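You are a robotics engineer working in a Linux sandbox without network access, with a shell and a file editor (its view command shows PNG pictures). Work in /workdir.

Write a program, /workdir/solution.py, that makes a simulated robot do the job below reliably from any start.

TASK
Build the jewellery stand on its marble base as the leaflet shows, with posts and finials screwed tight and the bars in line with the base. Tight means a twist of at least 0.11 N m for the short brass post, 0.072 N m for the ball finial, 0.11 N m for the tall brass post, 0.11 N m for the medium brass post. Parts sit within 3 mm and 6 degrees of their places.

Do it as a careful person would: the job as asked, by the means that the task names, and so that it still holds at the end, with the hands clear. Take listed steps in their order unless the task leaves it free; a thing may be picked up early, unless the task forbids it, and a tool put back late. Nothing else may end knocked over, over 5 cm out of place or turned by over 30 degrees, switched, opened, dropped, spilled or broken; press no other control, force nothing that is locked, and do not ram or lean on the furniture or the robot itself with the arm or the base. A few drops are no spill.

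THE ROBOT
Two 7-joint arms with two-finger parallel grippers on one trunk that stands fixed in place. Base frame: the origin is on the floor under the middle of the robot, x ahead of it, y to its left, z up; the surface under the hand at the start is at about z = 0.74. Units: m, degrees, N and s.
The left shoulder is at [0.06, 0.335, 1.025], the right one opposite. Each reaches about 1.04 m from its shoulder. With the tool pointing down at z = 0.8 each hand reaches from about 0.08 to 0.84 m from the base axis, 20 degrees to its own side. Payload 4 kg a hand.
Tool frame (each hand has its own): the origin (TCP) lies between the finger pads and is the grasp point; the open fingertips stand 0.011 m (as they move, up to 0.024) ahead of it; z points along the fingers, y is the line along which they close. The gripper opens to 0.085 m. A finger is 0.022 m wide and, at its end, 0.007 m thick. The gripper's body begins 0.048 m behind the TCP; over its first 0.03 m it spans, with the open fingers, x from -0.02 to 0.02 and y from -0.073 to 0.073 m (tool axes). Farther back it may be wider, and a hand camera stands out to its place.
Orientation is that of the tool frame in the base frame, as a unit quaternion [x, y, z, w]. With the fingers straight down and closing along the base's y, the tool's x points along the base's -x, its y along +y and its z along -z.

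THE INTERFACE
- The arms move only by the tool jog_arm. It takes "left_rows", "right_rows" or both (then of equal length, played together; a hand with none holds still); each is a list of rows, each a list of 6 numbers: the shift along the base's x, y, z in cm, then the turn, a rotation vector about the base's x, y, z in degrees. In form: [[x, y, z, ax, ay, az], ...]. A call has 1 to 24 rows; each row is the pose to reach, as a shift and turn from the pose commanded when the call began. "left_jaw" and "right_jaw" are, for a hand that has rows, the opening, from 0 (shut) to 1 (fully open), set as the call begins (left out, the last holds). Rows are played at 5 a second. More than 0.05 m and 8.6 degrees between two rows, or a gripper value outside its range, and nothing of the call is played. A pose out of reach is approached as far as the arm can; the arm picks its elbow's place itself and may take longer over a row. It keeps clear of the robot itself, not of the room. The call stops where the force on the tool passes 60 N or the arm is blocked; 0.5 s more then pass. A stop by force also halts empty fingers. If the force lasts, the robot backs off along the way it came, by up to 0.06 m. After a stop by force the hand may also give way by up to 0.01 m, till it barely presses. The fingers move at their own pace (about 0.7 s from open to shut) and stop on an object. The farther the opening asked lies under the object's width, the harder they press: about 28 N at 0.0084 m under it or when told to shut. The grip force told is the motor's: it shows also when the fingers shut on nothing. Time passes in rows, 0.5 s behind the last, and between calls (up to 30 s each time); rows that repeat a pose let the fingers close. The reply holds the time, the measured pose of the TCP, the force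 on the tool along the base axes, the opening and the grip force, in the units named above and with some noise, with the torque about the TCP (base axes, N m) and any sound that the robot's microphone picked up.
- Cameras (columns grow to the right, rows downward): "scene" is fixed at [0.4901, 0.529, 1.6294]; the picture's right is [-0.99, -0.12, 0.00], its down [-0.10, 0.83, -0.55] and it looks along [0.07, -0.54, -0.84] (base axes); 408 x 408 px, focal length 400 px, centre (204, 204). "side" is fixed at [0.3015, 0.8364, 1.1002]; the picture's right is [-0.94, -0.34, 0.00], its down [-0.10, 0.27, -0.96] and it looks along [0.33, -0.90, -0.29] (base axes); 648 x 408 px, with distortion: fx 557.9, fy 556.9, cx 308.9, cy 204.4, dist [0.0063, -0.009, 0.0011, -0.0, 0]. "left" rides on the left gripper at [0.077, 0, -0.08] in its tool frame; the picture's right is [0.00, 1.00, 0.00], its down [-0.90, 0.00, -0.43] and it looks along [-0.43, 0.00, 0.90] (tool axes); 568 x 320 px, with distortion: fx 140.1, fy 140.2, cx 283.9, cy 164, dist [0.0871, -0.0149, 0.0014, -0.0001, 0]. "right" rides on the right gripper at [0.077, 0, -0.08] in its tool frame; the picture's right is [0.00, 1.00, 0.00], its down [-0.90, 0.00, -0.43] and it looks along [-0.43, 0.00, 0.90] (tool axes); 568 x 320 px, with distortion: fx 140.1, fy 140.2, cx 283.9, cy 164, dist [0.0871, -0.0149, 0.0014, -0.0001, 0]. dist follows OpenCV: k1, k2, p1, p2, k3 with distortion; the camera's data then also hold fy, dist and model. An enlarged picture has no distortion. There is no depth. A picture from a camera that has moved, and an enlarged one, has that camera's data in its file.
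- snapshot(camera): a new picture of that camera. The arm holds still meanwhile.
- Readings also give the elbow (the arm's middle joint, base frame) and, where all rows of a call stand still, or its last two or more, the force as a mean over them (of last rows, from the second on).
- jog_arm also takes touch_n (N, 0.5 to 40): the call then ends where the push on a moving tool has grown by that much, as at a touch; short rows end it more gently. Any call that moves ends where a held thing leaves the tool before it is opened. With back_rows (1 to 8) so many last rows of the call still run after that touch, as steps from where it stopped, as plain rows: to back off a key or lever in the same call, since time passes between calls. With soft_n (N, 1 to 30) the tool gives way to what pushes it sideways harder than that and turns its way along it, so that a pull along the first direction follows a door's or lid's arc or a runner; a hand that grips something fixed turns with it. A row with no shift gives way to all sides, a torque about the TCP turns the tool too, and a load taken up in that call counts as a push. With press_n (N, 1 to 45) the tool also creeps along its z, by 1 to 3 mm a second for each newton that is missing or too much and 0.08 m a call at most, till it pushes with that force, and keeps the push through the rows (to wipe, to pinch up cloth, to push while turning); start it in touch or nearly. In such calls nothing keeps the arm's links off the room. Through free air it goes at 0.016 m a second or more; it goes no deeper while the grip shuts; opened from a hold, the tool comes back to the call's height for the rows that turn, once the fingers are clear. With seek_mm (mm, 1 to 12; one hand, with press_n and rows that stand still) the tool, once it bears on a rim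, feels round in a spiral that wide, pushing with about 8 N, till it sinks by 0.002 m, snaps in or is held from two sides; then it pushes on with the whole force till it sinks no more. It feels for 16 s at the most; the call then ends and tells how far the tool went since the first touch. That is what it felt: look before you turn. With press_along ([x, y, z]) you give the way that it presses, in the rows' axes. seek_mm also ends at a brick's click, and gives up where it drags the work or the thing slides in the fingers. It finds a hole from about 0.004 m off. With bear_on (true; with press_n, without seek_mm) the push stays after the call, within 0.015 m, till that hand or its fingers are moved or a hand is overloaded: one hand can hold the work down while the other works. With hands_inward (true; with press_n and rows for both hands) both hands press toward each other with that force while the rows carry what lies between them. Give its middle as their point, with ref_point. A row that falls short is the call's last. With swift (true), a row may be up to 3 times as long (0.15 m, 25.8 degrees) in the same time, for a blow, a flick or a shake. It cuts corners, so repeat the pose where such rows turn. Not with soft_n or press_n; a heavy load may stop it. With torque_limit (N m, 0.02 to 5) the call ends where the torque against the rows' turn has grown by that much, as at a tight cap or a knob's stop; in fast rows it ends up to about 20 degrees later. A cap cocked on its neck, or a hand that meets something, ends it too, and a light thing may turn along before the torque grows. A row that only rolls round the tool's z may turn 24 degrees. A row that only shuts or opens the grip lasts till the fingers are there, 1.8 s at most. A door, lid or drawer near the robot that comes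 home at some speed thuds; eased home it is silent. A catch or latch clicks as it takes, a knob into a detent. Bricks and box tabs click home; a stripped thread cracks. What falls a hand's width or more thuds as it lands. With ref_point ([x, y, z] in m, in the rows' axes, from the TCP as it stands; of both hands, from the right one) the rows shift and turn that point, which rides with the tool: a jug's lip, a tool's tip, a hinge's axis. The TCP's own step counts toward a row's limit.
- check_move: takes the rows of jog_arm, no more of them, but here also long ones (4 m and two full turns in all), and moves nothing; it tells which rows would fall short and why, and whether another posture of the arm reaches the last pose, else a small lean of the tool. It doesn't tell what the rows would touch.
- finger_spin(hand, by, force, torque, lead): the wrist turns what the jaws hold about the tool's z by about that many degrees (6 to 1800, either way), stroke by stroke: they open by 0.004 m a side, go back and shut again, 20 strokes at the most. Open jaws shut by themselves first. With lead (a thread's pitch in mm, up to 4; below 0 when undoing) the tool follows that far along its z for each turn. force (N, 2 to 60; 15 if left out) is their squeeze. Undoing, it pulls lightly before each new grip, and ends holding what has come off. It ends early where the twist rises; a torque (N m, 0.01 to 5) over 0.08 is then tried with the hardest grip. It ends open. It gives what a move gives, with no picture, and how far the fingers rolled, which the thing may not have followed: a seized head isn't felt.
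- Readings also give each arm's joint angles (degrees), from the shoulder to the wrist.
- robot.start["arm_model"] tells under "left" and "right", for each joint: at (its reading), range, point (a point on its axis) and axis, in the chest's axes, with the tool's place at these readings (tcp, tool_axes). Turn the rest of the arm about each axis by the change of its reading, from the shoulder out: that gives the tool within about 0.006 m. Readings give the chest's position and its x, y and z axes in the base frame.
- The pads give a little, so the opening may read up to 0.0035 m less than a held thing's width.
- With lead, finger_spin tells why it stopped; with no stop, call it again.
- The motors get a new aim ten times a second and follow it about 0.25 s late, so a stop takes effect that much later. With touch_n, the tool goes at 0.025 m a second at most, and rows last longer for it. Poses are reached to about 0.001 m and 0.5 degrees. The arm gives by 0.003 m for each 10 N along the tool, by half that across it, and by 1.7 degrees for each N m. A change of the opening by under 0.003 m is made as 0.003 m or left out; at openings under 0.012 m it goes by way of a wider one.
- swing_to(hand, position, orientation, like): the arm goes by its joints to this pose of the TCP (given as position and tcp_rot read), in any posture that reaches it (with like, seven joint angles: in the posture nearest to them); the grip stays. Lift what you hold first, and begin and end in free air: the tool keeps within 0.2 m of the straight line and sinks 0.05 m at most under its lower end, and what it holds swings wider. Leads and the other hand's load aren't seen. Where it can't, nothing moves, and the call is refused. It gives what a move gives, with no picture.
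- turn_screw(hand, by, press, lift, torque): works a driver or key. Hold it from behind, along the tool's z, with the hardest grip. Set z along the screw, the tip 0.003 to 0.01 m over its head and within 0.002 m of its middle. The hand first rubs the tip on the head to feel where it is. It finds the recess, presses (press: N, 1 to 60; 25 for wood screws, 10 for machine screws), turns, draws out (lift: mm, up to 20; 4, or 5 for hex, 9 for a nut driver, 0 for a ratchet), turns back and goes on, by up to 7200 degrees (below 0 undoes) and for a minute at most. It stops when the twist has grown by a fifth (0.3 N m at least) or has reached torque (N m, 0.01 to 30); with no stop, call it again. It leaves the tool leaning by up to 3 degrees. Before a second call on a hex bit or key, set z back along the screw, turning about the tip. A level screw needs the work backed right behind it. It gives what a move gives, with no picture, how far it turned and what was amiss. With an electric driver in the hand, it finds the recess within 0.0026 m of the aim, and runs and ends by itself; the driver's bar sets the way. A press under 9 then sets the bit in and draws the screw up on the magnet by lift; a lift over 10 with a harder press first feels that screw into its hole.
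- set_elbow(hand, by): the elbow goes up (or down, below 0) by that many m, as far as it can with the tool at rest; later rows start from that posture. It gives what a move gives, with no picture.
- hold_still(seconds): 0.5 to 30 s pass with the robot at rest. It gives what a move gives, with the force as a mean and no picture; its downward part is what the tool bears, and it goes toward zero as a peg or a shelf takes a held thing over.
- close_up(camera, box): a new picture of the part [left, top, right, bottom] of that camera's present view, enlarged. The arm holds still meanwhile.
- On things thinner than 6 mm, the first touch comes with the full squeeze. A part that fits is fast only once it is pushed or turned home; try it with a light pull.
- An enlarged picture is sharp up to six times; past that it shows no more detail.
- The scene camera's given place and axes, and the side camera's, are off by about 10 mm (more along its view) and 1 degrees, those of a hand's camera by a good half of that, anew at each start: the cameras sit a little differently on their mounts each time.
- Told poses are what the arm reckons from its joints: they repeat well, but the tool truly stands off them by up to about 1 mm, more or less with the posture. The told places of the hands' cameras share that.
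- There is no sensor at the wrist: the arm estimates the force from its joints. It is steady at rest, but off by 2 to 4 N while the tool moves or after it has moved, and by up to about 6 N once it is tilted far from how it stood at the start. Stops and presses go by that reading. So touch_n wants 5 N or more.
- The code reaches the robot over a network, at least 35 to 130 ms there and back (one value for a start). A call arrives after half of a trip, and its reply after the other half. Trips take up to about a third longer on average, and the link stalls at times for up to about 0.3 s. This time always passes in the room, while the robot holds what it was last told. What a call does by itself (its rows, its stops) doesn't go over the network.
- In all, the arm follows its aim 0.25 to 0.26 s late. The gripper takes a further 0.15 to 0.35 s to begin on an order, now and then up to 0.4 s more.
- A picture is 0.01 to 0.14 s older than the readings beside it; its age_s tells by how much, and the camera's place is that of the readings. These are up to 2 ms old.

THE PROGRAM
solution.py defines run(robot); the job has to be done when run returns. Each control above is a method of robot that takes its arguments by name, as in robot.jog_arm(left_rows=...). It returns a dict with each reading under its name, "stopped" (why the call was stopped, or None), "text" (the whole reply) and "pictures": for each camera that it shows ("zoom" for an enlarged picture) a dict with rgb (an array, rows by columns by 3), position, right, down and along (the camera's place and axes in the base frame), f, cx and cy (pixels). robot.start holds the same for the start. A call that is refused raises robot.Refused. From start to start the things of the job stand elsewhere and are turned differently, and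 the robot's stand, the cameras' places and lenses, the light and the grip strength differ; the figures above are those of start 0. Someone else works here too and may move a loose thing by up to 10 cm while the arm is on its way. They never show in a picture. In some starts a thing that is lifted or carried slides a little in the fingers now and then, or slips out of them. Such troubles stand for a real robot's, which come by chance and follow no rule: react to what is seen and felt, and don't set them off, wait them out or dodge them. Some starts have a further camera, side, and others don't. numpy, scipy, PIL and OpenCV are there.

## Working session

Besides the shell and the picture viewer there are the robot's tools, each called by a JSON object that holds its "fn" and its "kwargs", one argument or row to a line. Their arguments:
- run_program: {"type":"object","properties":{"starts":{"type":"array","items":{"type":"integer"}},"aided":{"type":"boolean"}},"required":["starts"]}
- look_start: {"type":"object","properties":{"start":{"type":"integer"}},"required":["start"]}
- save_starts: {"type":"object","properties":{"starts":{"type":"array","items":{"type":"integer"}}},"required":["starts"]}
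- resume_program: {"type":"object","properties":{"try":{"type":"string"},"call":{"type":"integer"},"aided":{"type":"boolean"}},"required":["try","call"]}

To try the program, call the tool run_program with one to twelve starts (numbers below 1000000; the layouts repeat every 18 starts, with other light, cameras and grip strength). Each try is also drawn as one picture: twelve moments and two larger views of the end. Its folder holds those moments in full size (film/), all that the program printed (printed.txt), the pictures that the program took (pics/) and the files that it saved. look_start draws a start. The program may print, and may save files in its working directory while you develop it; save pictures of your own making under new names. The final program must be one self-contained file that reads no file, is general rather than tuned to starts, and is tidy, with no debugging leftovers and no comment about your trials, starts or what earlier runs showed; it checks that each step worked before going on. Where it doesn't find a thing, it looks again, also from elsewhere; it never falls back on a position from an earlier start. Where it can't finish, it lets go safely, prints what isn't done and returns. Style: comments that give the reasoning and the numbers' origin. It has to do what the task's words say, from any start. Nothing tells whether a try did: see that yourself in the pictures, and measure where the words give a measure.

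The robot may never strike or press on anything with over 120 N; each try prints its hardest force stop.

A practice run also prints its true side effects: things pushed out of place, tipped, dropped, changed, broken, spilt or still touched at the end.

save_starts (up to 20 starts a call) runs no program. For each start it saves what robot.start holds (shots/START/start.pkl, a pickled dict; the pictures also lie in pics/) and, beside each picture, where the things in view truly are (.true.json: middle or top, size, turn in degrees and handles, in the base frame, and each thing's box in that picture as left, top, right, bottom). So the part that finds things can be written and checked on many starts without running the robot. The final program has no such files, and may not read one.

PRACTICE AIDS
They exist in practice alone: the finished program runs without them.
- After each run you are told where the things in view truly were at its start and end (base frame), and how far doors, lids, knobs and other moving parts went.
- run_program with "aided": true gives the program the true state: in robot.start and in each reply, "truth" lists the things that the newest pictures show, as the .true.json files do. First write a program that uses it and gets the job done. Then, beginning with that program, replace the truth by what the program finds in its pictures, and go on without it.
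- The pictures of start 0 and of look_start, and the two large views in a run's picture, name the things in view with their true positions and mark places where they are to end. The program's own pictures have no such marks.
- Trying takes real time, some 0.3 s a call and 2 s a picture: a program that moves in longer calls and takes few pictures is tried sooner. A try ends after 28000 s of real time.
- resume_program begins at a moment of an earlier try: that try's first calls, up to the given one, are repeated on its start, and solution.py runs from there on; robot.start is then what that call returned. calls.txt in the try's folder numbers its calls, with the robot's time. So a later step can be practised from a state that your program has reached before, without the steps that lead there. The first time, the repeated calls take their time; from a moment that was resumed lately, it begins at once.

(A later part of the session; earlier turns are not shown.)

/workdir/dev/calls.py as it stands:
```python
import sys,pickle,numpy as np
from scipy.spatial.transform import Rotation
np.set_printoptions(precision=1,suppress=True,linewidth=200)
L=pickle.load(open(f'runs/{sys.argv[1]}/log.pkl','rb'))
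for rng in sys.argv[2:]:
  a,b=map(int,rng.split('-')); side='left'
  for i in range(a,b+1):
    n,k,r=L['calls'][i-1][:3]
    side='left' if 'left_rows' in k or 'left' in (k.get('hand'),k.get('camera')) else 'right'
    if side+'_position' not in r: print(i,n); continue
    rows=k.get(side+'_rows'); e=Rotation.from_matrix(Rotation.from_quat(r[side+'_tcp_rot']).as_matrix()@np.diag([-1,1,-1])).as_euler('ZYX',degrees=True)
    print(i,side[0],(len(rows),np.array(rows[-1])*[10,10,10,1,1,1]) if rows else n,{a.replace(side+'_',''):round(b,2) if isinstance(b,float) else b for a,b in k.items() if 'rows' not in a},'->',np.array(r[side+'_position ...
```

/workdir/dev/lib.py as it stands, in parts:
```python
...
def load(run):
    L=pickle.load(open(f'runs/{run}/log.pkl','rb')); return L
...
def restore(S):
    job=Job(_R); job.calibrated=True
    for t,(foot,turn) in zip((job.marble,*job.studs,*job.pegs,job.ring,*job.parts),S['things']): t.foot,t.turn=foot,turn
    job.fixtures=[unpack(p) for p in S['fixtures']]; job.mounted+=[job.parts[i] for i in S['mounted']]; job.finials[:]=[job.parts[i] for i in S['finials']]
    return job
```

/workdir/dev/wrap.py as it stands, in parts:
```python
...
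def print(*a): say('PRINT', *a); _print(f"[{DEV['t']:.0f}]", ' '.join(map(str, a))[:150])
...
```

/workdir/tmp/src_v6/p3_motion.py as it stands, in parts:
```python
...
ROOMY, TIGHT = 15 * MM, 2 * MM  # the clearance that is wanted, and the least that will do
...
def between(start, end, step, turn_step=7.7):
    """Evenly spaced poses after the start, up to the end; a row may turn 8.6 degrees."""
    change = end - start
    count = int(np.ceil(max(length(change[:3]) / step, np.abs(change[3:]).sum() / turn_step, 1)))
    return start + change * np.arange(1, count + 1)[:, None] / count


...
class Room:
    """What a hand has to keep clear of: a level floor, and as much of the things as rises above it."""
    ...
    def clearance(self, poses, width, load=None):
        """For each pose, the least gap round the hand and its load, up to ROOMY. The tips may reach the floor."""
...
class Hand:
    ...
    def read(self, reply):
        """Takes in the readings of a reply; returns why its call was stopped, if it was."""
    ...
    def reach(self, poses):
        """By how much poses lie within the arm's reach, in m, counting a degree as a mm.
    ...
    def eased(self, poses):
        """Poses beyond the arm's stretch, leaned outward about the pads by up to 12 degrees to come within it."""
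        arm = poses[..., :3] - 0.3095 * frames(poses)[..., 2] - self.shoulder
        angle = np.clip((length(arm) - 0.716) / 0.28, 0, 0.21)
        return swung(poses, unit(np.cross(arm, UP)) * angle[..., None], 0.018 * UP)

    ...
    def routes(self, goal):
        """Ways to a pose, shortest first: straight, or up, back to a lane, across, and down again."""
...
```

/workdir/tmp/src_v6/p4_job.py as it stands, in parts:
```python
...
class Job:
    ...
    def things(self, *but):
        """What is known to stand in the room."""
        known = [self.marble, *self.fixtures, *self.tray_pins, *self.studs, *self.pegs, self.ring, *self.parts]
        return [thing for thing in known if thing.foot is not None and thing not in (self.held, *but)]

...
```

```bash
cd /workdir && (sed -n '1,/STEP 2 /p' runs/029_start92/log.txt;  sed -n '/STEP 15/,/STEP 17/p' runs/029_start92/log.txt) | grep -v "stroke \|e_marble\|SURVEY\|tight True\|fingers rolled" | cut -c1-200
```

```text
[   1    1.1] STEP 1 finding the parts and standing them up
[  60   79.7]    cream cone LYING [ 0.749 -0.096  0.75 ] 
[  66  117.7]   at cream cone LYING 97 pitch -14.4 z28 [0.96 1.  ] [200 200] moved [ 0.9 -0.7 -1.1] 
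[  70  122.5]   at_load cream cone z29 [0.93] [127] moved [ 0.3  1.  -1.4] 
[  71  123.7] FETCHED cream cone right tilt 0 > 0 shift 0 roll -12 bite 6.3 yaw 100 w 0.0261
[  75  130.7]     stopped in row 1 (right hand): TOUCH ([0.413, -0.0896, 0.7732], [-0.8, 0.4, 2.5])
[  77  132.8] SET DOWN cream cone [ 0.413 -0.103  0.757] lying
[  83  143.9]   at cream cone LYING 89 pitch -14.4 z31 [0.46 0.56] [162 200] moved [-0.7  0.9 -0.4] 
[  88  149.5]   at_load cream cone z32 [0.59] [130] moved [-0.4  0.  -0.3] 
[  89  150.6] FETCHED cream cone left tilt -42 > 53 shift 0 roll 0 bite 5.6 yaw 269 w 0.0255
[  91  155.0]     heard: thud | stopped in row 14 (left hand): the held thing left the tool ([0.4152, -0.078, 0.9079], [0.7, -2.2, -1.9])
[  91  155.0] PRINT Trouble: the cream cone slipped out of the fingers.
[ 156  254.3]    cream cone LYING [ 0.583 -0.003  0.77 ] 
[ 161  289.4]   at cream cone LYING 27 pitch -14.4 z64 [0.96 0.99] [200 188] moved [-0.5  0.4 -0.7] 
[ 166  295.2]   at_load cream cone z65 [0.99] [114] moved [-0.6 -0.  -1.3] 
[ 167  296.6] FETCHED cream cone right tilt 0 > 0 shift 0 roll 6 bite 8.9 yaw 205 w 0.0244
[ 168  297.4]     stopped in row 2 (right hand): the held thing left the tool ([0.5513, -0.0102, 0.8199], [-0.5, 0.9, 2.2])
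[ 168  297.4] PRINT Trouble: the cream cone slipped out of the fingers.
[ 196  329.4]    cream cone LYING [0.594 0.008 0.77 ] 
[ 202  360.5]   at cream cone LYING -29 pitch -14.4 z79 [0.99 0.98] [187 190] moved [-0.4 -0.4 -0.5] 
[ 207  365.7]   at_load cream cone z80 [0.88] [110] moved [-0.3  0.3 -0.8] 
[ 208  367.0] FETCHED cream cone left tilt 0 > 0 shift 0 roll -6 bite 8.9 yaw 152 w 0.0252
[ 212  375.1]     stopped in row 1 (left hand): TOUCH ([0.4132, 0.0304, 0.7689], [-1.2, -1.2, 0.2])
[ 214  377.9] SET DOWN cream cone [0.413 0.017 0.757] lying
[ 219  382.0]   at cream cone LYING 90 pitch -14.4 z82 [0.34 0.66] [192 200] moved [ 1.1  0.  -0.5] 
[ 223  386.9]   at_load cream cone z83 [0.49] [129] moved [-0.4  2.2  1.3] 
[ 224  388.1] FETCHED cream cone left tilt -42 > 53 shift 0 roll 0 bite 5.6 yaw 270 w 0.0255
[ 229  403.3]     stopped in row 1 (left hand): TOUCH ([0.4219, -0.0413, 0.7672], [-1.3, 0.0, -0.7])
[ 231  405.8] SET DOWN cream cone [ 0.413 -0.05   0.74 ] upright
[ 232  406.9] STEP 2 the left collar
[1093 1837.6] STEP 15 the teal cone
[1101 1849.5]   at teal cone z237 [1. 1.] [189 167] moved [-0.6  0.3 -0.8] 
[1105 1854.9]   at_load teal cone z238 [0.98] [129] moved [-0.2 -0.5 -1.2] 
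[1106 1856.1] FETCHED teal cone right tilt 12 > 12 shift 0 roll 0 bite 14.0 yaw 270 w 0.0255
[1113 1865.6]     stopped in row 4 (right hand): the held thing left the tool ([0.5084, 0.0912, 0.8429], [0.3, -2.3, 1.3])
[1113 1865.6] PRINT Trouble: the teal cone slipped out of the fingers.
[1141 1899.2]    teal cone LYING [0.423 0.048 0.75 ] 
[1146 1925.2]   at teal cone LYING 179 pitch -14.4 z253 [1. 1.] [190 200] moved [-0.5  0.7 -0.9] 
[1152 1935.4]   at cream cone z255 [0.56 0.59] [200 196] moved [ 0.2  0.6 -0.6] 
[1156 1941.4]   at_load cream cone z256 [1.] [120] moved [-1.  -0.  -1.4] 
[1157 1942.5] FETCHED cream cone right tilt 0 > 0 shift 0 roll 0 bite 14.0 yaw 180 w 0.0255
[1158 1944.8]     stopped in row 1 (right hand): TOUCH ([0.4126, -0.0502, 0.7673], [-0.2, -0.6, 3.1])
[1160 1948.1] SET DOWN cream cone [ 0.413 -0.05   0.74 ] upright
[1165 1963.2]   at teal cone LYING 179 pitch -14.4 z258 [0.99 1.  ] [188 200] moved [-0.1  0.4 -0.7] 
[1171 1973.1]   at cream cone z260 [0.55 0.76] [200 196] moved [ 0.  -0.2 -0.5] 
[1175 1979.5]   at_load cream cone z261 [0.98] [121] moved [-1.1 -0.  -1.4] 
[1176 1980.5] FETCHED cream cone right tilt 0 > 0 shift 0 roll 0 bite 14.0 yaw 180 w 0.0255
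[1177 1982.8]     stopped in row 1 (right hand): TOUCH ([0.4131, -0.05, 0.7672], [-0.1, -1.4, 1.5])
[1179 1985.4] SET DOWN cream cone [ 0.413 -0.05   0.74 ] upright
[1184 2000.3]   at teal cone LYING 179 pitch -14.4 z263 [1. 1.] [200 200] moved [ 0.4  0.7 -1.5] 
[1190 2010.1]   at cream cone z265 [0.57 0.53] [200 197] moved [ 0.3  0.4 -0.2] 
[1194 2016.3]   at_load cream cone z266 [0.94] [120] moved [-1.2  0.1 -1.3] 
[1195 2017.5] FETCHED cream cone right tilt 0 > 0 shift 0 roll 0 bite 14.0 yaw 180 w 0.0255
[1196 2019.7]     stopped in row 1 (right hand): TOUCH ([0.4127, -0.0505, 0.767], [0.7, -0.3, 3.6])
[1198 2022.2] SET DOWN cream cone [ 0.413 -0.05   0.74 ] upright
[1203 2038.4]   at teal cone LYING 179 pitch -14.4 z268 [1. 1.] [200 200] moved [-0.4 -1.  -0.8] 
[1209 2047.6]   at cream cone z270 [0.53 0.82] [200 196] moved [-0.9  0.8 -0.6] 
[1213 2053.8]   at_load cream cone z271 [0.98] [121] moved [-0.9 -0.1 -1.7] 
[1214 2055.1] FETCHED cream cone right tilt 0 > 0 shift 0 roll 0 bite 14.0 yaw 180 w 0.0255
[1216 2058.1]     stopped in row 1 (right hand): TOUCH ([0.4125, -0.0501, 0.7665], [0.6, -0.7, 2.4])
[1218 2060.7] SET DOWN cream cone [ 0.413 -0.05   0.74 ] upright
[1223 2077.0]   at teal cone LYING 179 pitch -14.4 z273 [1. 1.] [195 200] moved [ 0.2 -0.1 -0.9] 
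[1229 2086.8]   at cream cone z275 [0.53 0.48] [200 196] moved [-0.4  0.1 -0.4] 
[1233 2092.7]   at_load cream cone z276 [0.99] [120] moved [-0.3 -0.  -1.5] 
[1234 2093.8] FETCHED cream cone right tilt 0 > 0 shift 0 roll 0 bite 14.0 yaw 180 w 0.0255
[1235 2096.1]     stopped in row 1 (right hand): TOUCH ([0.413, -0.0499, 0.7666], [0.4, -1.0, 2.4])
[1237 2098.7] SET DOWN cream cone [ 0.413 -0.05   0.74 ] upright
[1242 2113.0]   at teal cone LYING 179 pitch -14.4 z278 [1. 1.] [193 200] moved [-0.4  0.1 -1.1] 
[1248 2122.1]   at cream cone z280 [0.59 0.87] [200 196] moved [ 1.2 -0.2 -0.4] 
[1252 2128.0]   at_load cream cone z281 [0.98] [120] moved [-1.   0.1 -1.5] 
[1253 2129.3] FETCHED cream cone right tilt 0 > 0 shift 0 roll 0 bite 14.0 yaw 180 w 0.0255
[1255 2132.3]     stopped in row 1 (right hand): TOUCH ([0.4123, -0.0501, 0.7665], [0.4, -2.3, 1.7])
[1257 2134.9] SET DOWN cream cone [ 0.413 -0.05   0.74 ] upright
[1262 2151.3]   at teal cone LYING 179 pitch -14.4 z283 [1. 1.] [196 200] moved [ 0.3 -0.1 -0.8] 
[1268 2161.2]   at cream cone z285 [0.54 0.58] [200 196] moved [-0.3  0.2 -0.4] 
[1272 2167.0]   at_load cream cone z286 [0.98] [120] moved [-0.8  0.1 -1.5] 
[1273 2168.1] FETCHED cream cone right tilt 0 > 0 shift 0 roll 0 bite 14.0 yaw 180 w 0.0255
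[1274 2170.4]     stopped in row 1 (right hand): TOUCH ([0.4129, -0.0501, 0.7672], [0.9, -0.9, 1.9])
[1276 2172.9] SET DOWN cream cone [ 0.413 -0.05   0.74 ] upright
[1281 2188.8]   at teal cone LYING 179 pitch -14.4 z288 [1. 1.] [196 200] moved [-0.2 -0.2 -0.8] 
[1287 2199.3]   at cream cone z290 [0.56 0.69] [200 196] moved [-0.5 -0.  -0.5] 
[1291 2205.4]   at_load cream cone z291 [1.] [120] moved [-0.9 -0.  -1.3] 
[1292 2207.2] FETCHED cream cone right tilt 0 > 0 shift 0 roll 0 bite 14.0 yaw 180 w 0.0255
[1293 2209.5]     stopped in row 1 (right hand): TOUCH ([0.4131, -0.0493, 0.7664], [1.2, -0.5, 1.4])
[1295 2212.1] SET DOWN cream cone [ 0.413 -0.05   0.74 ] upright
[1300 2226.3]   at teal cone LYING 179 pitch -14.4 z293 [1. 1.] [188 200] moved [-0.2  0.4 -1.3] 
[1306 2236.1]   at cream cone z295 [0.55 0.84] [200 196] moved [ 0.1  0.5 -0.5] 
[1310 2242.7]   at_load cream cone z296 [0.93] [120] moved [-1.2 -0.1 -1.6] 
[1311 2244.0] FETCHED cream cone right tilt 0 > 0 shift 0 roll 0 bite 14.0 yaw 180 w 0.0255
[1312 2246.2]     stopped in row 1 (right hand): TOUCH ([0.4136, -0.0503, 0.7664], [0.1, -0.5, 2.6])
[1314 2248.6] SET DOWN cream cone [ 0.413 -0.05   0.74 ] upright
[1319 2264.3]   at teal cone LYING 179 pitch -14.4 z298 [1. 1.] [200 200] moved [ 0.3 -0.1 -0.9] 
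[1325 2273.7]   at cream cone z300 [0.57 0.86] [200 195] moved [ 0.3  0.3 -0.7] 
[1329 2279.6]   at_load cream cone z301 [0.98] [122] moved [-1.3 -0.1 -1.5] 
[1330 2280.7] FETCHED cream cone right tilt 0 > 0 shift 0 roll 0 bite 14.0 yaw 180 w 0.0255
[1331 2282.8]     stopped in row 1 (right hand): TOUCH ([0.4134, -0.0497, 0.7669], [0.3, -0.3, 3.1])
[1333 2285.4] SET DOWN cream cone [ 0.413 -0.05   0.74 ] upright
[1333 2285.4] PRINT Trouble: the teal cone cannot be got hold of.
[1361 2315.5]    teal cone LYING [0.423 0.048 0.75 ] 
[1366 2342.7]   at teal cone LYING 179 pitch -14.4 z315 [1. 1.] [200 200] moved [-0.7  0.5 -0.8] 
[1372 2353.7]   at cream cone z317 [0.56 0.53] [192 177] moved [ 0.1 -0.1 -0.5] 
[1377 2360.5]   at_load cream cone z318 [0.99] [125] moved [-0.6  1.4 -1.6] 
[1378 2361.8] FETCHED cream cone right tilt -6 > -6 shift 0 roll 0 bite 14.0 yaw 120 w 0.0261
[1379 2364.0]     stopped in row 1 (right hand): TOUCH ([0.4132, -0.0513, 0.768], [-0.1, -0.9, 2.5])
[1381 2366.7] SET DOWN cream cone [ 0.413 -0.05   0.74 ] upright
[1386 2382.0]   at teal cone LYING 179 pitch -14.4 z320 [1. 1.] [194 200] moved [ 0.1 -0.2 -1.2] 
[1392 2391.2]   at cream cone z322 [0.43 0.32] [176 197] moved [ 0.4  0.6 -0.2] 
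[1392 2391.2] PRINT Trouble: the cream cone is not where it was expected.
[1420 2424.4]    teal cone LYING [0.423 0.049 0.75 ] 
[1425 2450.0]   at teal cone LYING 179 pitch -14.4 z336 [0.98 1.  ] [200 200] moved [-0.6  0.4 -0.9] 
[1431 2460.9]   at cream cone z338 [0.56 0.65] [200 199] moved [ 0.2 -0.1 -0.6] 
[1436 2467.6]   at_load cream cone z339 [0.98] [120] moved [-1.2 -0.1 -1.6] 
[1437 2468.7] FETCHED cream cone right tilt 0 > 0 shift 0 roll 0 bite 14.0 yaw 180 w 0.0255
[1439 2472.4]     stopped in row 1 (right hand): TOUCH ([0.4128, -0.0509, 0.7666], [-1.1, -0.6, 2.0])
[1441 2475.1] SET DOWN cream cone [ 0.413 -0.05   0.74 ] upright
[1446 2490.3]   at teal cone LYING 179 pitch -14.4 z341 [0.96 1.  ] [200 200] moved [-0.2  0.3 -0.9] 
[1452 2500.3]   at cream cone z343 [0.37 0.89] [200 200] moved [ 0.1 -0.6 -0.6] 
[1456 2506.2]   at_load cream cone z344 [0.96] [127] moved [-1.  -0.1 -1.3] 
[1457 2507.3] FETCHED cream cone right tilt -6 > -6 shift 0 roll 0 bite 14.0 yaw 195 w 0.0261
[1458 2509.4]     stopped in row 1 (right hand): TOUCH ([0.4141, -0.0494, 0.768], [-0.5, 0.5, 2.6])
[1460 2512.0] SET DOWN cream cone [ 0.413 -0.05   0.74 ] upright
[1465 2526.8]   at teal cone LYING 179 pitch -14.4 z346 [1. 1.] [200 200] moved [ 0.3 -0.5 -0.9] 
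[1470 2532.9]   at cream cone z348 [0.44 0.73] [200 200] moved [-0.   0.3 -0.5] 
[1474 2538.8]   at_load cream cone z349 [0.93] [121] moved [-0.5  0.5 -0.7] 
[1475 2539.9] FETCHED cream cone left tilt 0 > 0 shift 0 roll 0 bite 14.0 yaw 180 w 0.0255
[1476 2542.1]     stopped in row 1 (left hand): TOUCH ([0.4126, -0.0499, 0.7667], [-0.2, -0.8, -0.3])
[1478 2544.7] SET DOWN cream cone [ 0.413 -0.05   0.74 ] upright
[1482 2554.1]   at teal cone LYING 179 pitch -14.4 z351 [0.96 1.  ] [200 200] moved [ 0.   0.4 -0.9] 
[1488 2563.8]   at cream cone z353 [0.56 0.53] [193 179] moved [ 0.4  0.7 -0.4] 
[1493 2570.4]   at_load cream cone z354 [0.99] [120] moved [-1.4  0.  -1.2] 
[1494 2571.8] FETCHED cream cone right tilt -6 > -6 shift 0 roll 0 bite 14.0 yaw 180 w 0.0255
[1496 2574.9]     stopped in row 1 (right hand): TOUCH ([0.4143, -0.0503, 0.7677], [-0.8, 0.7, 3.2])
[1498 2577.5] SET DOWN cream cone [ 0.413 -0.05   0.74 ] upright
[1503 2593.9]   at teal cone LYING 179 pitch -14.4 z356 [0.96 1.  ] [200 200] moved [-0.   0.  -0.9] 
[1509 2603.8]   at cream cone z358 [0.52 0.56] [184 198] moved [-0.1  0.6 -0.4] 
[1513 2609.7]   at_load cream cone z359 [0.96] [126] moved [-0.9 -0.1 -1.9] 
[1514 2610.8] FETCHED cream cone right tilt 0 > 0 shift 0 roll 0 bite 14.0 yaw 180 w 0.0261
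[1516 2613.9]     stopped in row 1 (right hand): TOUCH ([0.413, -0.0498, 0.7668], [1.1, -0.1, 3.1])
[1518 2616.5] SET DOWN cream cone [ 0.413 -0.05   0.74 ] upright
[1523 2632.3]   at teal cone LYING 179 pitch -14.4 z361 [1. 1.] [200 200] moved [-0.3  0.  -0.8] 
[1528 2636.5]   at cream cone z363 [0.44 0.64] [200 195] moved [-1.3 -0.1 -0.6] 
[1533 2643.9]   at_load cream cone z364 [0.95] [121] moved [-0.3  0.4 -1. ] 
[1534 2645.0] FETCHED cream cone left tilt 0 > 0 shift 0 roll 0 bite 14.0 yaw 180 w 0.0255
[1536 2648.2]     stopped in row 1 (left hand): TOUCH ([0.4133, -0.0501, 0.7672], [-1.0, -1.4, 0.8])
[1538 2650.8] SET DOWN cream cone [ 0.413 -0.05   0.74 ] upright
[1543 2660.4]   at teal cone LYING 179 pitch -14.4 z366 [1. 1.] [200 200] moved [ 0.1  0.1 -0.7] 
[1549 2669.2]   at cream cone z368 [0.54 0.89] [185 194] moved [ 1.  -0.2 -0.6] 
[1554 2675.8]   at_load cream cone z369 [0.98] [123] moved [-1.3 -0.  -1.8] 
[1555 2677.1] FETCHED cream cone right tilt 0 > 0 shift 0 roll 0 bite 14.0 yaw 180 w 0.0261
[1557 2680.5]     stopped in row 1 (right hand): TOUCH ([0.4124, -0.05, 0.7663], [0.1, 1.0, 2.9])
[1559 2683.1] SET DOWN cream cone [ 0.413 -0.05   0.74 ] upright
[1564 2698.3]   at teal cone LYING 179 pitch -14.4 z371 [0.96 1.  ] [200 200] moved [ 0.1 -0.1 -0.7] 
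[1570 2708.7]   at cream cone z373 [0.56 0.37] [200 158] moved [ 0.3 -0.1 -0.3] 
[1570 2708.7] PRINT Trouble: the cream cone is not where it was expected.
[1598 2741.0]    teal cone LYING [0.423 0.048 0.75 ] 
[1603 2768.1]   at teal cone LYING 179 pitch -14.4 z387 [1. 1.] [200 200] moved [-0.5  1.  -0.9] 
[1608 2772.9]   at cream cone z389 [0.48 0.53] [200 200] moved [-0.2  0.1 -0.4] 
[1612 2779.0]   at_load cream cone z390 [0.96] [121] moved [-0.4  0.3 -1. ] 
[1613 2780.1] FETCHED cream cone left tilt 0 > 0 shift 0 roll 0 bite 14.0 yaw 165 w 0.0255
[1615 2783.8]     stopped in row 1 (left hand): TOUCH ([0.413, -0.0502, 0.7665], [-0.8, -1.3, 1.0])
[1617 2786.4] SET DOWN cream cone [ 0.413 -0.05   0.74 ] upright
[1621 2795.7]   at teal cone LYING 179 pitch -14.4 z392 [1. 1.] [200 200] moved [-0.5 -0.3 -0.9] 
[1626 2800.9]   at cream cone z394 [0.42 0.56] [200 172] moved [ 0.   0.1 -0.6] 
[1626 2800.9] PRINT Trouble: the cream cone is not where it was expected.
[1653 2828.8]    teal cone LYING [0.422 0.048 0.75 ] 
[1658 2850.7]   at teal cone LYING 179 pitch -14.4 z408 [1. 1.] [200 200] moved [ 0.1  0.5 -0.7] 
[1662 2855.0]   at_load teal cone z409 [0.9] [119] moved [-0.9 -0.1 -2. ] 
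[1663 2856.1] FETCHED teal cone right tilt 0 > 0 shift 0 roll 6 bite 8.9 yaw 178 w 0.0255
[1667 2865.5] SET DOWN teal cone [0.413 0.163 0.757] lying
[1676 2878.1]   at teal cone LYING -95 pitch -14.4 z411 [0.94 1.  ] [191 200] moved [ 2.9 -0.3 -1. ] 
[1681 2883.2]   at_load teal cone z412 [0.93] [137] moved [ 0.3  0.3 -0.7] 
[1682 2884.4] FETCHED teal cone right tilt -42 > 53 shift 0 roll 0 bite 5.6 yaw 85 w 0.0261
[1687 2900.3]     stopped in row 1 (right hand): TOUCH ([0.4191, 0.0987, 0.7665], [-5.5, 1.8, 0.9])
[1689 2902.9] SET DOWN teal cone [0.413 0.11  0.74 ] upright
[1696 2919.5]   at teal cone z414 [1. 1.] [183 173] moved [ 0.5 -0.8 -0.9] 
[1700 2924.8]   at_load teal cone z415 [0.98] [124] moved [-0.2 -0.2 -1.5] 
[1701 2925.9] FETCHED teal cone left tilt 12 > 12 shift 0 roll 0 bite 14.0 yaw 270 w 0.0252
[1707 2932.4]   at peg z417 [0.98 0.98] [55 51] moved [-0.3  0.3 -0.1] 
[1710 2934.2]   at_load teal cone z418 [1.] [131] moved [ 0.8  0.4 -6. ] 
[1712 2937.0]     stopped in row 1 (left hand): TOUCH ([0.5326, 0.0667, 0.7964], [-1.3, 0.7, -0.4])
[1713 2938.0]     stopped in row 1 (left hand): TOUCH ([0.5327, 0.0667, 0.7962], [-1.4, 0.2, 1.5])
[1713 2938.0] INSERTED True [1.2 0.6 3.1]
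[1719 2943.8]   at teal cone z420 [0.85 0.93] [200 174] moved [-0.2 -0.5 -0.8] 
[1720 2945.0] STEP 16 the cream cone
[1725 2952.7]   at cream cone z422 [0.46 0.35] [199 153] moved [-0.2  0.7 -0.5] 
[1725 2952.7] PRINT Trouble: the cream cone is not where it was expected.
[1752 2983.8]    cream cone [ 0.413 -0.05   0.768] 
[1758 3008.0]   at cream cone z436 [0.46 0.36] [200 153] moved [-0.4  0.6 -0.4] 
[1758 3008.0] PRINT Trouble: the cream cone is not where it was expected.
[1785 3037.1]    cream cone [ 0.413 -0.05   0.768] 
[1791 3060.5]   at cream cone z450 [0.51 0.37] [164 135] moved [-0.1  0.  -0.2] 
[1791 3060.5] PRINT Trouble: the cream cone is not where it was expected.
[1818 3092.0]    cream cone [ 0.414 -0.05   0.768] 
[1824 3115.3]   at cream cone z464 [0.48 0.39] [199 134] moved [ 0.   0.9 -0.3] 
[1824 3115.3] PRINT Trouble: the cream cone is not where it was expected.
[1851 3143.6]    cream cone [ 0.413 -0.05   0.768] 
[1858 3168.6]   at cream cone z478 [0.61 0.59] [200 199] moved [-0.4  0.1 -0.7] 
[1863 3175.4]   at_load cream cone z479 [0.95] [122] moved [ 0.6  0.8 -1.5] 
[1864 3176.7] FETCHED cream cone left tilt -12 > -12 shift 0 roll 0 bite 14.0 yaw 60 w 0.0255
[1872 3188.2]   at peg z481 [1. 1.] [82 65] moved [-1.1  0.6 -0.4] 
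[1874 3189.2]   at_load cream cone z482 [0.84] [124] moved [ 0.5  0.8 -1.5] 
[1876 3192.1]     stopped in row 1 (left hand): TOUCH ([0.5313, 0.02, 0.7884], [-0.5, -2.9, 1.0])
[1876 3192.1] INSERTED True [-0.  -0.   0.3]
[1882 3197.9]   at cream cone z484 [0.99 0.92] [200 200] moved [ 0.   0.3 -0.8] 
[1883 3199.1] STEP 17 the pot
```

```bash
cd /workdir && cat dev/lib.py dev/k1.py dev/k2.py tmp/g2.py dev/ed.py
```

```text
import sys,glob,pickle,time
for f in sorted(glob.glob('src/p*.py')): exec(compile(open(f).read(),f,'exec'))
np.set_printoptions(precision=3,suppress=True,linewidth=200)
def load(run):
    L=pickle.load(open(f'runs/{run}/log.pkl','rb')); return L
def mkview(L,i):
    d=L['views'][i]; c=Camera(); c.offset,c.white=d['offset'],d['white']
    v=View(c,{**d['meta'],'rgb':cv2.imdecode(d['png'],1)},d['blinds']); v.truth=d['truth']; return v
def unpack(p): return Thing(p[0],{**globals(),**POSTS,**TRAYS}[p[1]],p[2],p[3],p[4])
def montage(ims,out,cols=3,scale=1):
    ims=[cv2.resize(np.ascontiguousarray(i),None,fx=scale,fy=scale,interpolation=cv2.INTER_AREA) for i in ims]; ims+=[ims[0]*0]*(-len(ims)%cols)
    cv2.imwrite(out,np.vstack([np.hstack(ims[i:i+cols]) for i in range(0,len(ims),cols)])[...,::-1])
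def draw(v,things,col=(255,0,0),im=None):
    im=v.rgb.copy() if im is None else im
    for t in things:
        p,_=outline(v,t,v.hidden())
        for x,y in v.pixels(p).round().astype(int): im[y,x]=col
    return im
class _R:
    Refused=KeyError
    start=pickle.load(open('shots/0/start.pkl','rb'))
def restore(S):
    job=Job(_R); job.calibrated=True
    for t,(foot,turn) in zip((job.marble,*job.studs,*job.pegs,job.ring,*job.parts),S['things']): t.foot,t.turn=foot,turn
    job.fixtures=[unpack(p) for p in S['fixtures']]; job.mounted+=[job.parts[i] for i in S['mounted']]; job.finials[:]=[job.parts[i] for i in S['finials']]
    return job
# kinematic stand-in: tests planning on all layouts
import sys,glob,pickle,time,json
for f in sorted(glob.glob('src/p*.py')): exec(compile(open(f).read(),f,'exec'))
np.set_printoptions(precision=3,suppress=True,linewidth=200)
class Fake:
    class Refused(Exception): pass
    def __init__(s,n):
        s.start=pickle.load(open(f'shots/{n}/start.pkl','rb')); s.start['left_joint angles'][1]=10; s.r={k:v for k,v in s.start.items() if k!='pictures'}; s.t=0; s.calls=0; s.pics=0; s.clamp=None
    def jog_arm(s,**k):
        h=s.job.hands[0 if 'left_rows' in k else 1]; sd=h.side; rows=np.array(k[sd+'_rows']); assert len(rows)<=24
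        row=rows[-1]; p=h.pose[:3]+row[:3]/100; R=Rotation.from_rotvec(row[3:],degrees=True).as_matrix()@h.axes; s.r['stopped']=None
        s.t+=len(rows)*.2+.65; s.calls+=1
        if 'touch_n' in k:
            s.t+=max(0,length(row[:3])/2.5-len(rows)*.2)
            if h.load and row[2]<0 and s.clamp is not None:
                z=(p+R@h.load.foot)[2]
                if z<s.clamp: p[2]+=s.clamp-z; s.r['stopped']='touch'
            if h.load and 0<row[2]<.5: p=h.pose[:3]; s.r['stopped']='touch'
        yaw=h.pose[3]+ (row[5] if abs(row[5])>170 else wrapped(Rotation.from_matrix(R@DOWN).as_euler('ZYX',degrees=True)[0]-h.pose[3]))
        s.r[sd+'_position']=p; s.r[sd+'_tcp_rot']=Rotation.from_matrix(R).as_quat(); s.r[sd+'_joint angles']=[10]*6+[h.sign*(azimuth(p-h.shoulder)+180-yaw)]
        if sd+'_jaw' in k:
            w=k[sd+'_jaw']*.085; s.t+=.8
            if w==0: c=p+R[:,2]*.012; w=min(s.job.parts,key=lambda t:t.gap(c)).shape.width
            s.r[sd+'_grip_width']=w
        return s.r
    def finger_spin(s,**k): s.t+=11; return {**s.r,'stopped':'torque asked'}
    def close_up(s,camera,box):
        s.pics+=1; assert 0<=box[0]<box[2]<=568 and 0<=box[1]<box[3]<=320,box
        return dict(pictures=dict(zoom=s.start['pictures'][camera]))
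def layout(job,n):
    T={}
    for f in glob.glob(f'shots/{n}/pics/*.true.json'):
        for t in json.load(open(f))['things']: T[tuple(t['centre'])]=t
    T=list(T.values()); get=lambda w:[t for t in T if w in t['name']]
    bars=sorted(get('walnut'),key=lambda t:t['centre'][0]); d=np.round((np.median([b['centre'] for b in bars],0)-[.555,-.27,.761])/.05)*.05
    job.move_marble(Thing('m',MARBLE,'white',np.array([.573,.01,.76])+d)); job.calibrated=True
    def put(p,t): p.foot=np.array([*t['centre'][:2],t['foot_top_z'][0]])
    C=sorted(get('collar'),key=lambda t:-t['centre'][1]); c=np.array([t['centre'] for t in C]); ty=azimuth(c[0]-c[-1])-90; R=turned('z',ty); mid=c.mean(0)*[1,1,0]+[0,0,.745]
    for i in range(3): job.collars[i].foot=mid+R@[0,.06-.06*i,0]; job.finials[i].foot=mid+R@[.08,.06-.06*i,0]
    for p in job.posts: put(p,get(p.name.split()[0])[0])
    for p,t in zip(job.bars,bars): put(p,t); p.turn=turned('z',t['yaw']+90)
    for p,t in zip(job.cones,sorted(get('cone'),key=lambda t:t['centre'][1])):
        put(p,t)
        if abs(t['tilt'])>30: p.turn=turned('ZY',[float(sys.argv[2]) if len(sys.argv)>2 else {2:100,7:135}[n],104.4]); p.foot=np.array(t['centre'])-p.turn@CONE.middle; p.foot[2]+=TABLE-p.bottom
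    put(job.lid,get('lid')[0]); put(job.pot,[t for t in get('pot') if 'lid' not in t['name']][0])
    job.fixtures=[Thing('tray',TRAYS['blue'],'blue',mid*[1,1,0]+R@[.08,0,.74],R),Thing('tray',TRAYS['dark'],'dark',np.array([.62,-.27,.74])+d),Thing('leaflet',LEAFLET,'white',np.array([(.785 if n in (2,7) else .765)+d[0],.01+d[1],.74]))]
    return [p.name for p in job.parts if p.foot is None],d
def fit(thing,views,*a,**k): return np.array([90]*len(views)),np.array([90]*len(views))
def calibrate(*a): return True
_ins=Job.insert
def ins(s,hand,onto,rise,yaw):
    s.robot.clamp=onto.foot[2]+rise+s.held.shape.thread*MM; r=_ins(s,hand,onto,rise,yaw); s.robot.clamp=None; return r
Job.insert=ins
_pu=Job.pick_up
def pu(s,h,g,y):
    _pu(s,h,g,y); OUT.append(f"{g.part.name[:3]}:{h.side[0]}{g.tilt}"+(f"s{g.shift*1000:.0f}" if g.shift else '')+(f"r{g.roll}" if g.roll else '')+(f">{g.last_tilt:.0f}" if g.last_tilt!=g.tilt else ''))
Job.pick_up=pu
_sf=Job.stroke_for
def sf(s,p,q): r=_sf(s,p,q); w=f"[{r[0].side[0]}{r[1]-r[2]}]"; OUT[-1]==w or OUT.append(w); return r
Job.stroke_for=sf
_lb=Job.look_at_bar
def lb(s,b,f):
    _lb(s,b,f); k=0 if getattr(b,'q',0) else -18; b.turn=turned('z',k); b.q=1; return k
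Job.look_at_bar=lb
for n in eval(sys.argv[1]):
    OUT=[]; rob=Fake(n); job=rob.job=Job(rob); t=time.time()
    try:
        job.overview(False); print(n,layout(job,n))
        for h in job.hands[::-1]: job.calibrate(h,[])
        for name,step in job.steps():
            step()
        job.park()
    except Trouble as e: print('TROUBLE',name,e)
    print('  ',' '.join(OUT)); print('   sim',round(rob.t),'calls',rob.calls,'pics',rob.pics,'cpu',round(time.time()-t),flush=True)
# plans the stand-up of a lying part from many places
src=open('dev/k1.py').read(); exec(src[:src.index('for n in eval')])
rng=np.random.default_rng(int(sys.argv[1])); which=sys.argv[2]
for trial in range(int(sys.argv[3])):
    n=int(rng.integers(18)) if trial>3 else 2
    OUT=[]; rob=Fake(n); job=rob.job=Job(rob); t=time.time(); a=sys.argv; sys.argv=a[:1]; layout(job,n); sys.argv=a
    for h in job.hands: h.go(h.parking)
    p={'cone':job.cones[2],'post':job.posts[trial%3],'finial':job.finials[0],'pot':job.pot}[which]; hd=rng.uniform(-180,180)
    while True:
        c=np.array([.749,-.095,0]) if trial<=3 and which=='cone' else np.array([rng.uniform(.4,.8),rng.uniform(-.42,.42),0])
        p.turn=turned('ZY',[hd,p.shape.lying[0]]); p.foot=c-p.turn@p.shape.middle; p.foot[2]+=floor_under(c,[job.marble,*job.fixtures])-p.bottom
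        if trial<=3 and which=='cone' or min(o.gap(p.placed(p.shape.cloud)+[0,0,.002]).min() for o in job.things(p,job.marble))>.012 and (job.marble.gap(p.placed(p.shape.cloud)).min()>.012 or p.bottom>.759): break
    try: job.fetch(p)
    except Trouble as e: OUT.append('TROUBLE '+str(e))
    print(n,p.name,c[:2].round(3),round(hd),' '.join(OUT),'cpu',round(time.time()-t),flush=True)
# stuck states of run 025 on the kinematic stand-in
src=open('dev/k1.py').read(); exec(src[:src.index('for n in eval')])
def unpack(p): return Thing(p[0],{**globals(),**POSTS,**TRAYS}[p[1]],p[2],p[3],p[4])
def restore(job,S):
    job.calibrated=True
    for t,(foot,turn) in zip((job.marble,*job.studs,*job.pegs,job.ring,*job.parts),S['things']): t.foot,t.turn=foot,turn
    job.fixtures=[unpack(p) for p in S['fixtures']]; job.mounted+=[job.parts[i] for i in S['mounted']]; job.finials[:]=[job.parts[i] for i in S['finials']]
for run,step,pick,pose in (
    ('025_start10',None,None,None),):
    L=pickle.load(open(f'runs/{run}/log.pkl','rb')); OUT=[]; rob=Fake(0); job=rob.job=Job(rob); t=time.time()
    for h in job.hands: h.go(h.parking)
    if step is None:
        lines=open(f'runs/{run}/log.txt').read().split('\n'); i=[i for i,l in enumerate(lines) if 'no hand' in l][0]; word=lines[i].split('take the ')[1].split(' from')[0]
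        step=int([l for l in lines[i:] if 'STEP' in l][0].split('STEP')[1].split()[0]); restore(job,L['states'][step])
        p=min((q for q in job.parts if q.name==word and q not in job.mounted),key=lambda q:(q.upright,length(q.foot-job.marble.foot)))
    else:
        restore(job,L['states'][step]); p=pick(job); p.turn=turned('ZY',pose[1:]); p.foot=np.array(pose[0])-p.turn@p.shape.middle
    print(run,p.name,p.middle,p.turn[:,2],job.marble.foot)
    try:
        if p.upright: s=job.stopover(p); s and job.take(p,s); print(s and s.foot)
        else: job.fetch(p)
    except Trouble as e: OUT.append('TROUBLE '+str(e))
    print('   ',' '.join(OUT),'cpu',round(time.time()-t),flush=True)
    if p.shape is BAR:
        room=Room(job.things(p),p.bottom); out=[]
        for tilt,shift in product(range(-48,49,6),(0,-.02,.02,-.03,.03,-.038,.038)):
            g=Grip(p,tilt,shift)
            for h in job.hands:
                P=g.picking(g.yaws(p)); r=room_for(h,P,room,.028); r2=room_for(h,P,room,.022)
                out.append((float(round(r.max()*1000,1)),float(round(r2.max()*1000,1)),tilt,shift,h.side,bool(g.is_sound())))
        print(sorted(out)[::-1][:8]); print([(t.name,t.foot) for t in job.things(p) if t.gap(p.cloud).min()<.05], p.yaw)
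    if p.shape is FINIAL:
        room=Room(job.things(p),p.bottom); out=[]
        for tilt,flip in product(range(-36,37,12),range(0,360,15)):
            g=Grip(p,tilt,0,flip)
            for h in job.hands:
                P=g.picking(g.yaws(p)); r=room_for(h,P,room,.032); r2=room_for(h,P,room,.027)
                out.append((float(round(r.max()*1000,1)),float(round(r2.max()*1000,1)),tilt,flip,h.side,bool(g.is_sound())))
        print(sorted(out)[::-1][:8]); print([(t.name,t.foot) for t in job.things(p) if t.gap(p.cloud).min()<.05], p.yaw)
def sub(f,a,b):
    f=f if '/' in f else {'h':'src/p0_head.py','t':'src/p1_things.py','v':'src/p2_vision.py','m':'src/p3_motion.py','j':'src/p4_job.py'}[f]
    s=open(f).read(); assert s.count(a)==1,(f,a,s.count(a)); open(f,'w').write(s.replace(a,b))
def cut(f,a,b,new):
    f=f if '/' in f else {'h':'src/p0_head.py','t':'src/p1_things.py','v':'src/p2_vision.py','m':'src/p3_motion.py','j':'src/p4_job.py'}[f]
    s=open(f).read(); assert s.count(a)==1,(f,a,s.count(a)); i=s.index(a); k=s.index(b,i+1) if b else len(s); open(f,'w').write(s[:i]+new+s[k:])
```

```bash
cd /workdir && python dev/calls.py 029_start103 988-995 1056-1066; python dev/calls.py 029_start104 755-759; nproc; free -g | head -2
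```

```text
988 l (1, array([0, 0, 0, 0, 0, 0])) {'jaw': 0.0} -> [598.8 -17.2 787.7] [ 32.7 -34.2   0. ] F [ 0.3 -0.3 -0.5] w 0.022 25.6  j7 
989 close_up
990 l (2, array([-0. , -0.2, 29.9, -0. ,  0.1,  0. ])) {} -> [598.4 -17.9 817.4] [ 32.8 -34.1   0. ] F [-0.1 -0.8 -4.4] w 0.022 25.9  j7 
991 l (1, array([-0.2, -0.2, 24.9,  0. , -0. ,  0. ])) {'touch_n': 10} -> [598.5 -17.4 842.8] [ 32.9 -34.2  -0.1] F [ 0.3 -1.7 -1.8] w 0.022 25.8  j7 
992 l (4, array([-126.2,    1.4,  -45. ,   -0. ,    0.1,   -0. ])) {} -> [471.6 -16.5 797.9] [ 32.7 -33.7  -0.1] F [-0.7 -1.2 -3.9] w 0.022 25.3  j7 
993 l (1, array([  0.2,   0. , -33.1,   0.1,  -0.1,   0. ])) {'touch_n': 6} -> [472.3 -16.5 767. ] [ 32.7 -33.8  -0.1] F [ 0.6 -1.3 -1.2] w 0.022 26.2 stopped in row 1 (left h j7 
994 l (1, array([0, 0, 0, 0, 0, 0])) {'jaw': 0.38} -> [472.3 -16.4 767. ] [ 32.7 -33.7  -0.1] F [ 0.7 -1.4 -1.4] w 0.0316 0.0  j7 
995 l (3, array([ 0. ,  0.1, 40.1, -0. ,  0.1,  0. ])) {} -> [472.3 -16.2 807.6] [ 32.7 -33.7  -0.1] F [ 0.1 -1.4 -2.8] w 0.0316 0.0  j7 
1056 r (2, array([ -0.2,   0.3, -77.5,   0.1,   0. ,   0. ])) {} -> [471.9   6.7 790. ] [120.1  66.6  -0. ] F [-2.8  0.5  0.6] w 0.0212 25.8  j7 
1057 r (1, array([  0.2,   0. , -32.8,   0. ,   0. ,  -0. ])) {'touch_n': 6} -> [472.1   7.  763.5] [119.9  66.7  -0. ] F [-3.5  2.   3. ] w 0.0212 25.9 stopped in row 1 (right  j7 
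1058 r (1, array([ 0.6, -0.2, -5.7,  0.2,  0.1,  0.1])) {'touch_n': 6} -> [472.    7.2 763.1] [119.8  66.8  -0.2] F [-4.7  0.7  1.7] w 0.0212 25.7 stopped in row 1 (right  j7 
1059 r (1, array([0, 0, 0, 0, 0, 0])) {'jaw': 0.38} -> [472.4   7.3 763.6] [119.7  66.3  -0.4] F [-4.2  0.5  1.3] w 0.032 0.0  j7 
1060 r (2, array([ 0.3,  0.1, 37.3,  0.4,  0.1,  0.1])) {} -> [472.7   7.8 800.7] [119.6  66.2  -0.6] F [-3.8  2.1  2.3] w 0.032 0.1  j7 
1061 l (1, array([0, 0, 0, 0, 0, 0])) {'jaw': 0.38} -> [ 459.8  499.5 1020.1] [179.9  -0.2   0. ] F [ 2.5 -1.3 -4. ] w 0.0316 0.2  j7 
1062 r (1, array([0, 0, 0, 0, 0, 0])) {'jaw': 0.49} -> [473.    7.4 800.3] [119.5  66.4  -0.6] F [-3.7  1.9  2.9] w 0.0424 0.1  j7 
1063 r (3, array([ 0.4, -0. , 39.8, -0.1, -0.1, -0. ])) {} -> [472.8   7.7 840.1] [119.7  66.3  -0.4] F [-3.4 -0.3  0.8] w 0.0424 0.1  j7 
1064 r (1, array([0, 0, 0, 0, 0, 0])) {'jaw': 0.62} -> [472.9   7.5 840.4] [119.7  66.3  -0.4] F [-4.   0.3  1. ] w 0.0524 0.1  j7 
1065 r (3, array([-0. ,  0. , 40.1,  0. ,  0.1,  0. ])) {} -> [472.9   7.  880.8] [119.7  66.3  -0.4] F [-1.4  1.5  0. ] w 0.0524 0.0  j7 
1066 r (1, array([0, 0, 0, 0, 0, 0])) {'jaw': 0.73} -> [472.9   7.  881. ] [119.7  66.3  -0.4] F [-1.4  1.6  0. ] w 0.0624 0.1  j7 
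755 l (2, array([-55.7,  19.5,   0. ,   0.1,   0.2,   0.2])) {} -> [467.4  78.4 825.8] [-108.3   22.     0.4] F [ 1.7 -0.5 -0.1] w 0.0319 0.0  j7 
756 l (1, array([ -0. ,   0. , -19.9,   0. ,   0.1,   0.1])) {} -> [466.9  79.1 805.8] [-108.2   22.1    0.1] F [ 1.8 -1.3 -1.4] w 0.0319 0.1  j7 
757 l (1, array([  0.1,  -0.2, -32.6,  -0. ,   0. ,   0. ])) {'touch_n': 6} -> [466.5  78.7 776.5] [-108.2   22.1    0.1] F [ 2.9 -1.  -1.6] w 0.0319 0.0 stopped in row 1 (left h j7 
758 l (1, array([ 0.8, -0.2, -3.1, -0.1,  0.1,  0. ])) {'touch_n': 6} -> [467.   78.5 776.8] [-108.3   21.6   -0.2] F [ 1.6 -0.6  0.1] w 0.0316 0.1 stopped in row 1 (left h j7 
759 l (1, array([ 0.3,  0. , -3.4,  0.3, -0.3, -0. ])) {'touch_n': 6} -> [467.8  77.7 776.4] [-108.1   22.1    0.4] F [ 1.1 -0.8  3.7] w 0.0319 0.0  j7 
2
               total        used        free      shared  buff/cache   available
Mem:               3           0           3           0           0           3
```

```bash
cd /workdir && cat > tmp/g3.py <<'E'
exec(open('dev/lib.py').read())
L=load('029_start103'); job=restore(L['states'][13]); f=job.finials[1]; f.foot=np.array([.482,-.01,.74]); f.turn=np.eye(3)
h=job.hands[1]; h.read(L['calls'][1059][2]); print(h.pose,h.joints,h.width)
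room=Room(job.things()); goal=h.parking
ends=np.array([h.pose,h.eased(goal)]); print(room.clearance(ends,h.width),h.reach(ends))
for route in h.routes(goal):
    poses=np.vstack([between(a,b,ROOMY) for a,b in zip(route,route[1:])])
    g=room.clearance(poses,h.width); r=h.reach(poses); print(route[1,2].round(3),route[2:3,0].round(2),r.min().round(4),poses[r.argmin()],g.min().round(4))
E
python tmp/g3.py
```

```text
[  0.473   0.008   0.801 119.555  66.211  -0.606] [88.0, 88.1, 66.2, 57.8, -8.6, 85.1, -108.7] 0.032
[0.015 0.015] [0.009 0.04 ]
1.02 [] -0.0084 [  0.469  -0.129   0.86  135.892  48.316  -0.442] 0.015
1.02 [0.47] -0.0083 [  0.469  -0.142   1.02  137.333  46.737  -0.428] 0.015
1.02 [0.47] -0.0083 [  0.469  -0.142   1.02  137.333  46.737  -0.428] 0.015
1.02 [0.47] -0.0083 [  0.469  -0.142   1.02  137.333  46.737  -0.428] 0.015
1.04 [0.47] -0.0083 [  0.469  -0.142   1.04  137.333  46.737  -0.428] 0.015
1.04 [0.47] -0.0083 [  0.469  -0.142   1.04  137.333  46.737  -0.428] 0.015
1.04 [0.47] -0.0083 [  0.469  -0.142   1.04  137.333  46.737  -0.428] 0.015
1.02 [0.44] -0.0376 [  0.44   -0.127   1.02  135.555  48.684  -0.445] 0.015
1.065 [0.47] -0.0083 [  0.469  -0.142   1.065 137.333  46.737  -0.428] 0.015
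1.065 [0.47] -0.0083 [  0.469  -0.142   1.065 137.333  46.737  -0.428] 0.015
1.065 [0.47] -0.0083 [  0.469  -0.142   1.065 137.333  46.737  -0.428] 0.015
1.04 [0.44] -0.0376 [  0.44   -0.127   1.04  135.555  48.684  -0.445] 0.015
1.065 [0.44] -0.0376 [  0.44   -0.127   1.065 135.555  48.684  -0.445] 0.015
1.095 [0.47] -0.0083 [  0.469  -0.142   1.095 137.333  46.737  -0.428] 0.015
1.095 [0.47] -0.0083 [  0.469  -0.142   1.095 137.333  46.737  -0.428] 0.015
1.095 [0.47] -0.0083 [  0.469  -0.142   1.095 137.333  46.737  -0.428] 0.015
1.095 [0.44] -0.0376 [  0.44   -0.127   1.095 135.555  48.684  -0.445] 0.015
1.13 [0.47] -0.0083 [  0.469  -0.142   1.13  137.333  46.737  -0.428] 0.015
1.13 [0.47] -0.0083 [  0.469  -0.142   1.13  137.333  46.737  -0.428] 0.015
1.13 [0.47] -0.0083 [  0.469  -0.142   1.13  137.333  46.737  -0.428] 0.015
1.13 [0.44] -0.0376 [  0.44   -0.127   1.13  135.555  48.684  -0.445] 0.015
1.17 [0.47] -0.0108 [  0.473   0.008   1.17  119.555  66.211  -0.606] 0.015
1.17 [0.47] -0.0108 [  0.473   0.008   1.17  119.555  66.211  -0.606] 0.015
1.17 [0.47] -0.0108 [  0.473   0.008   1.17  119.555  66.211  -0.606] 0.015
1.17 [0.44] -0.0376 [  0.44   -0.127   1.17  135.555  48.684  -0.445] 0.015
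1.22 [0.47] -0.0149 [  0.473   0.008   1.22  117.564  65.545  -2.788] 0.015
1.22 [0.47] -0.0149 [  0.473   0.008   1.22  117.564  65.545  -2.788] 0.015
1.22 [0.47] -0.0149 [  0.473   0.008   1.22  117.564  65.545  -2.788] 0.015
1.22 [0.44] -0.0376 [  0.44   -0.127   1.22  135.555  48.684  -0.445] 0.015
```

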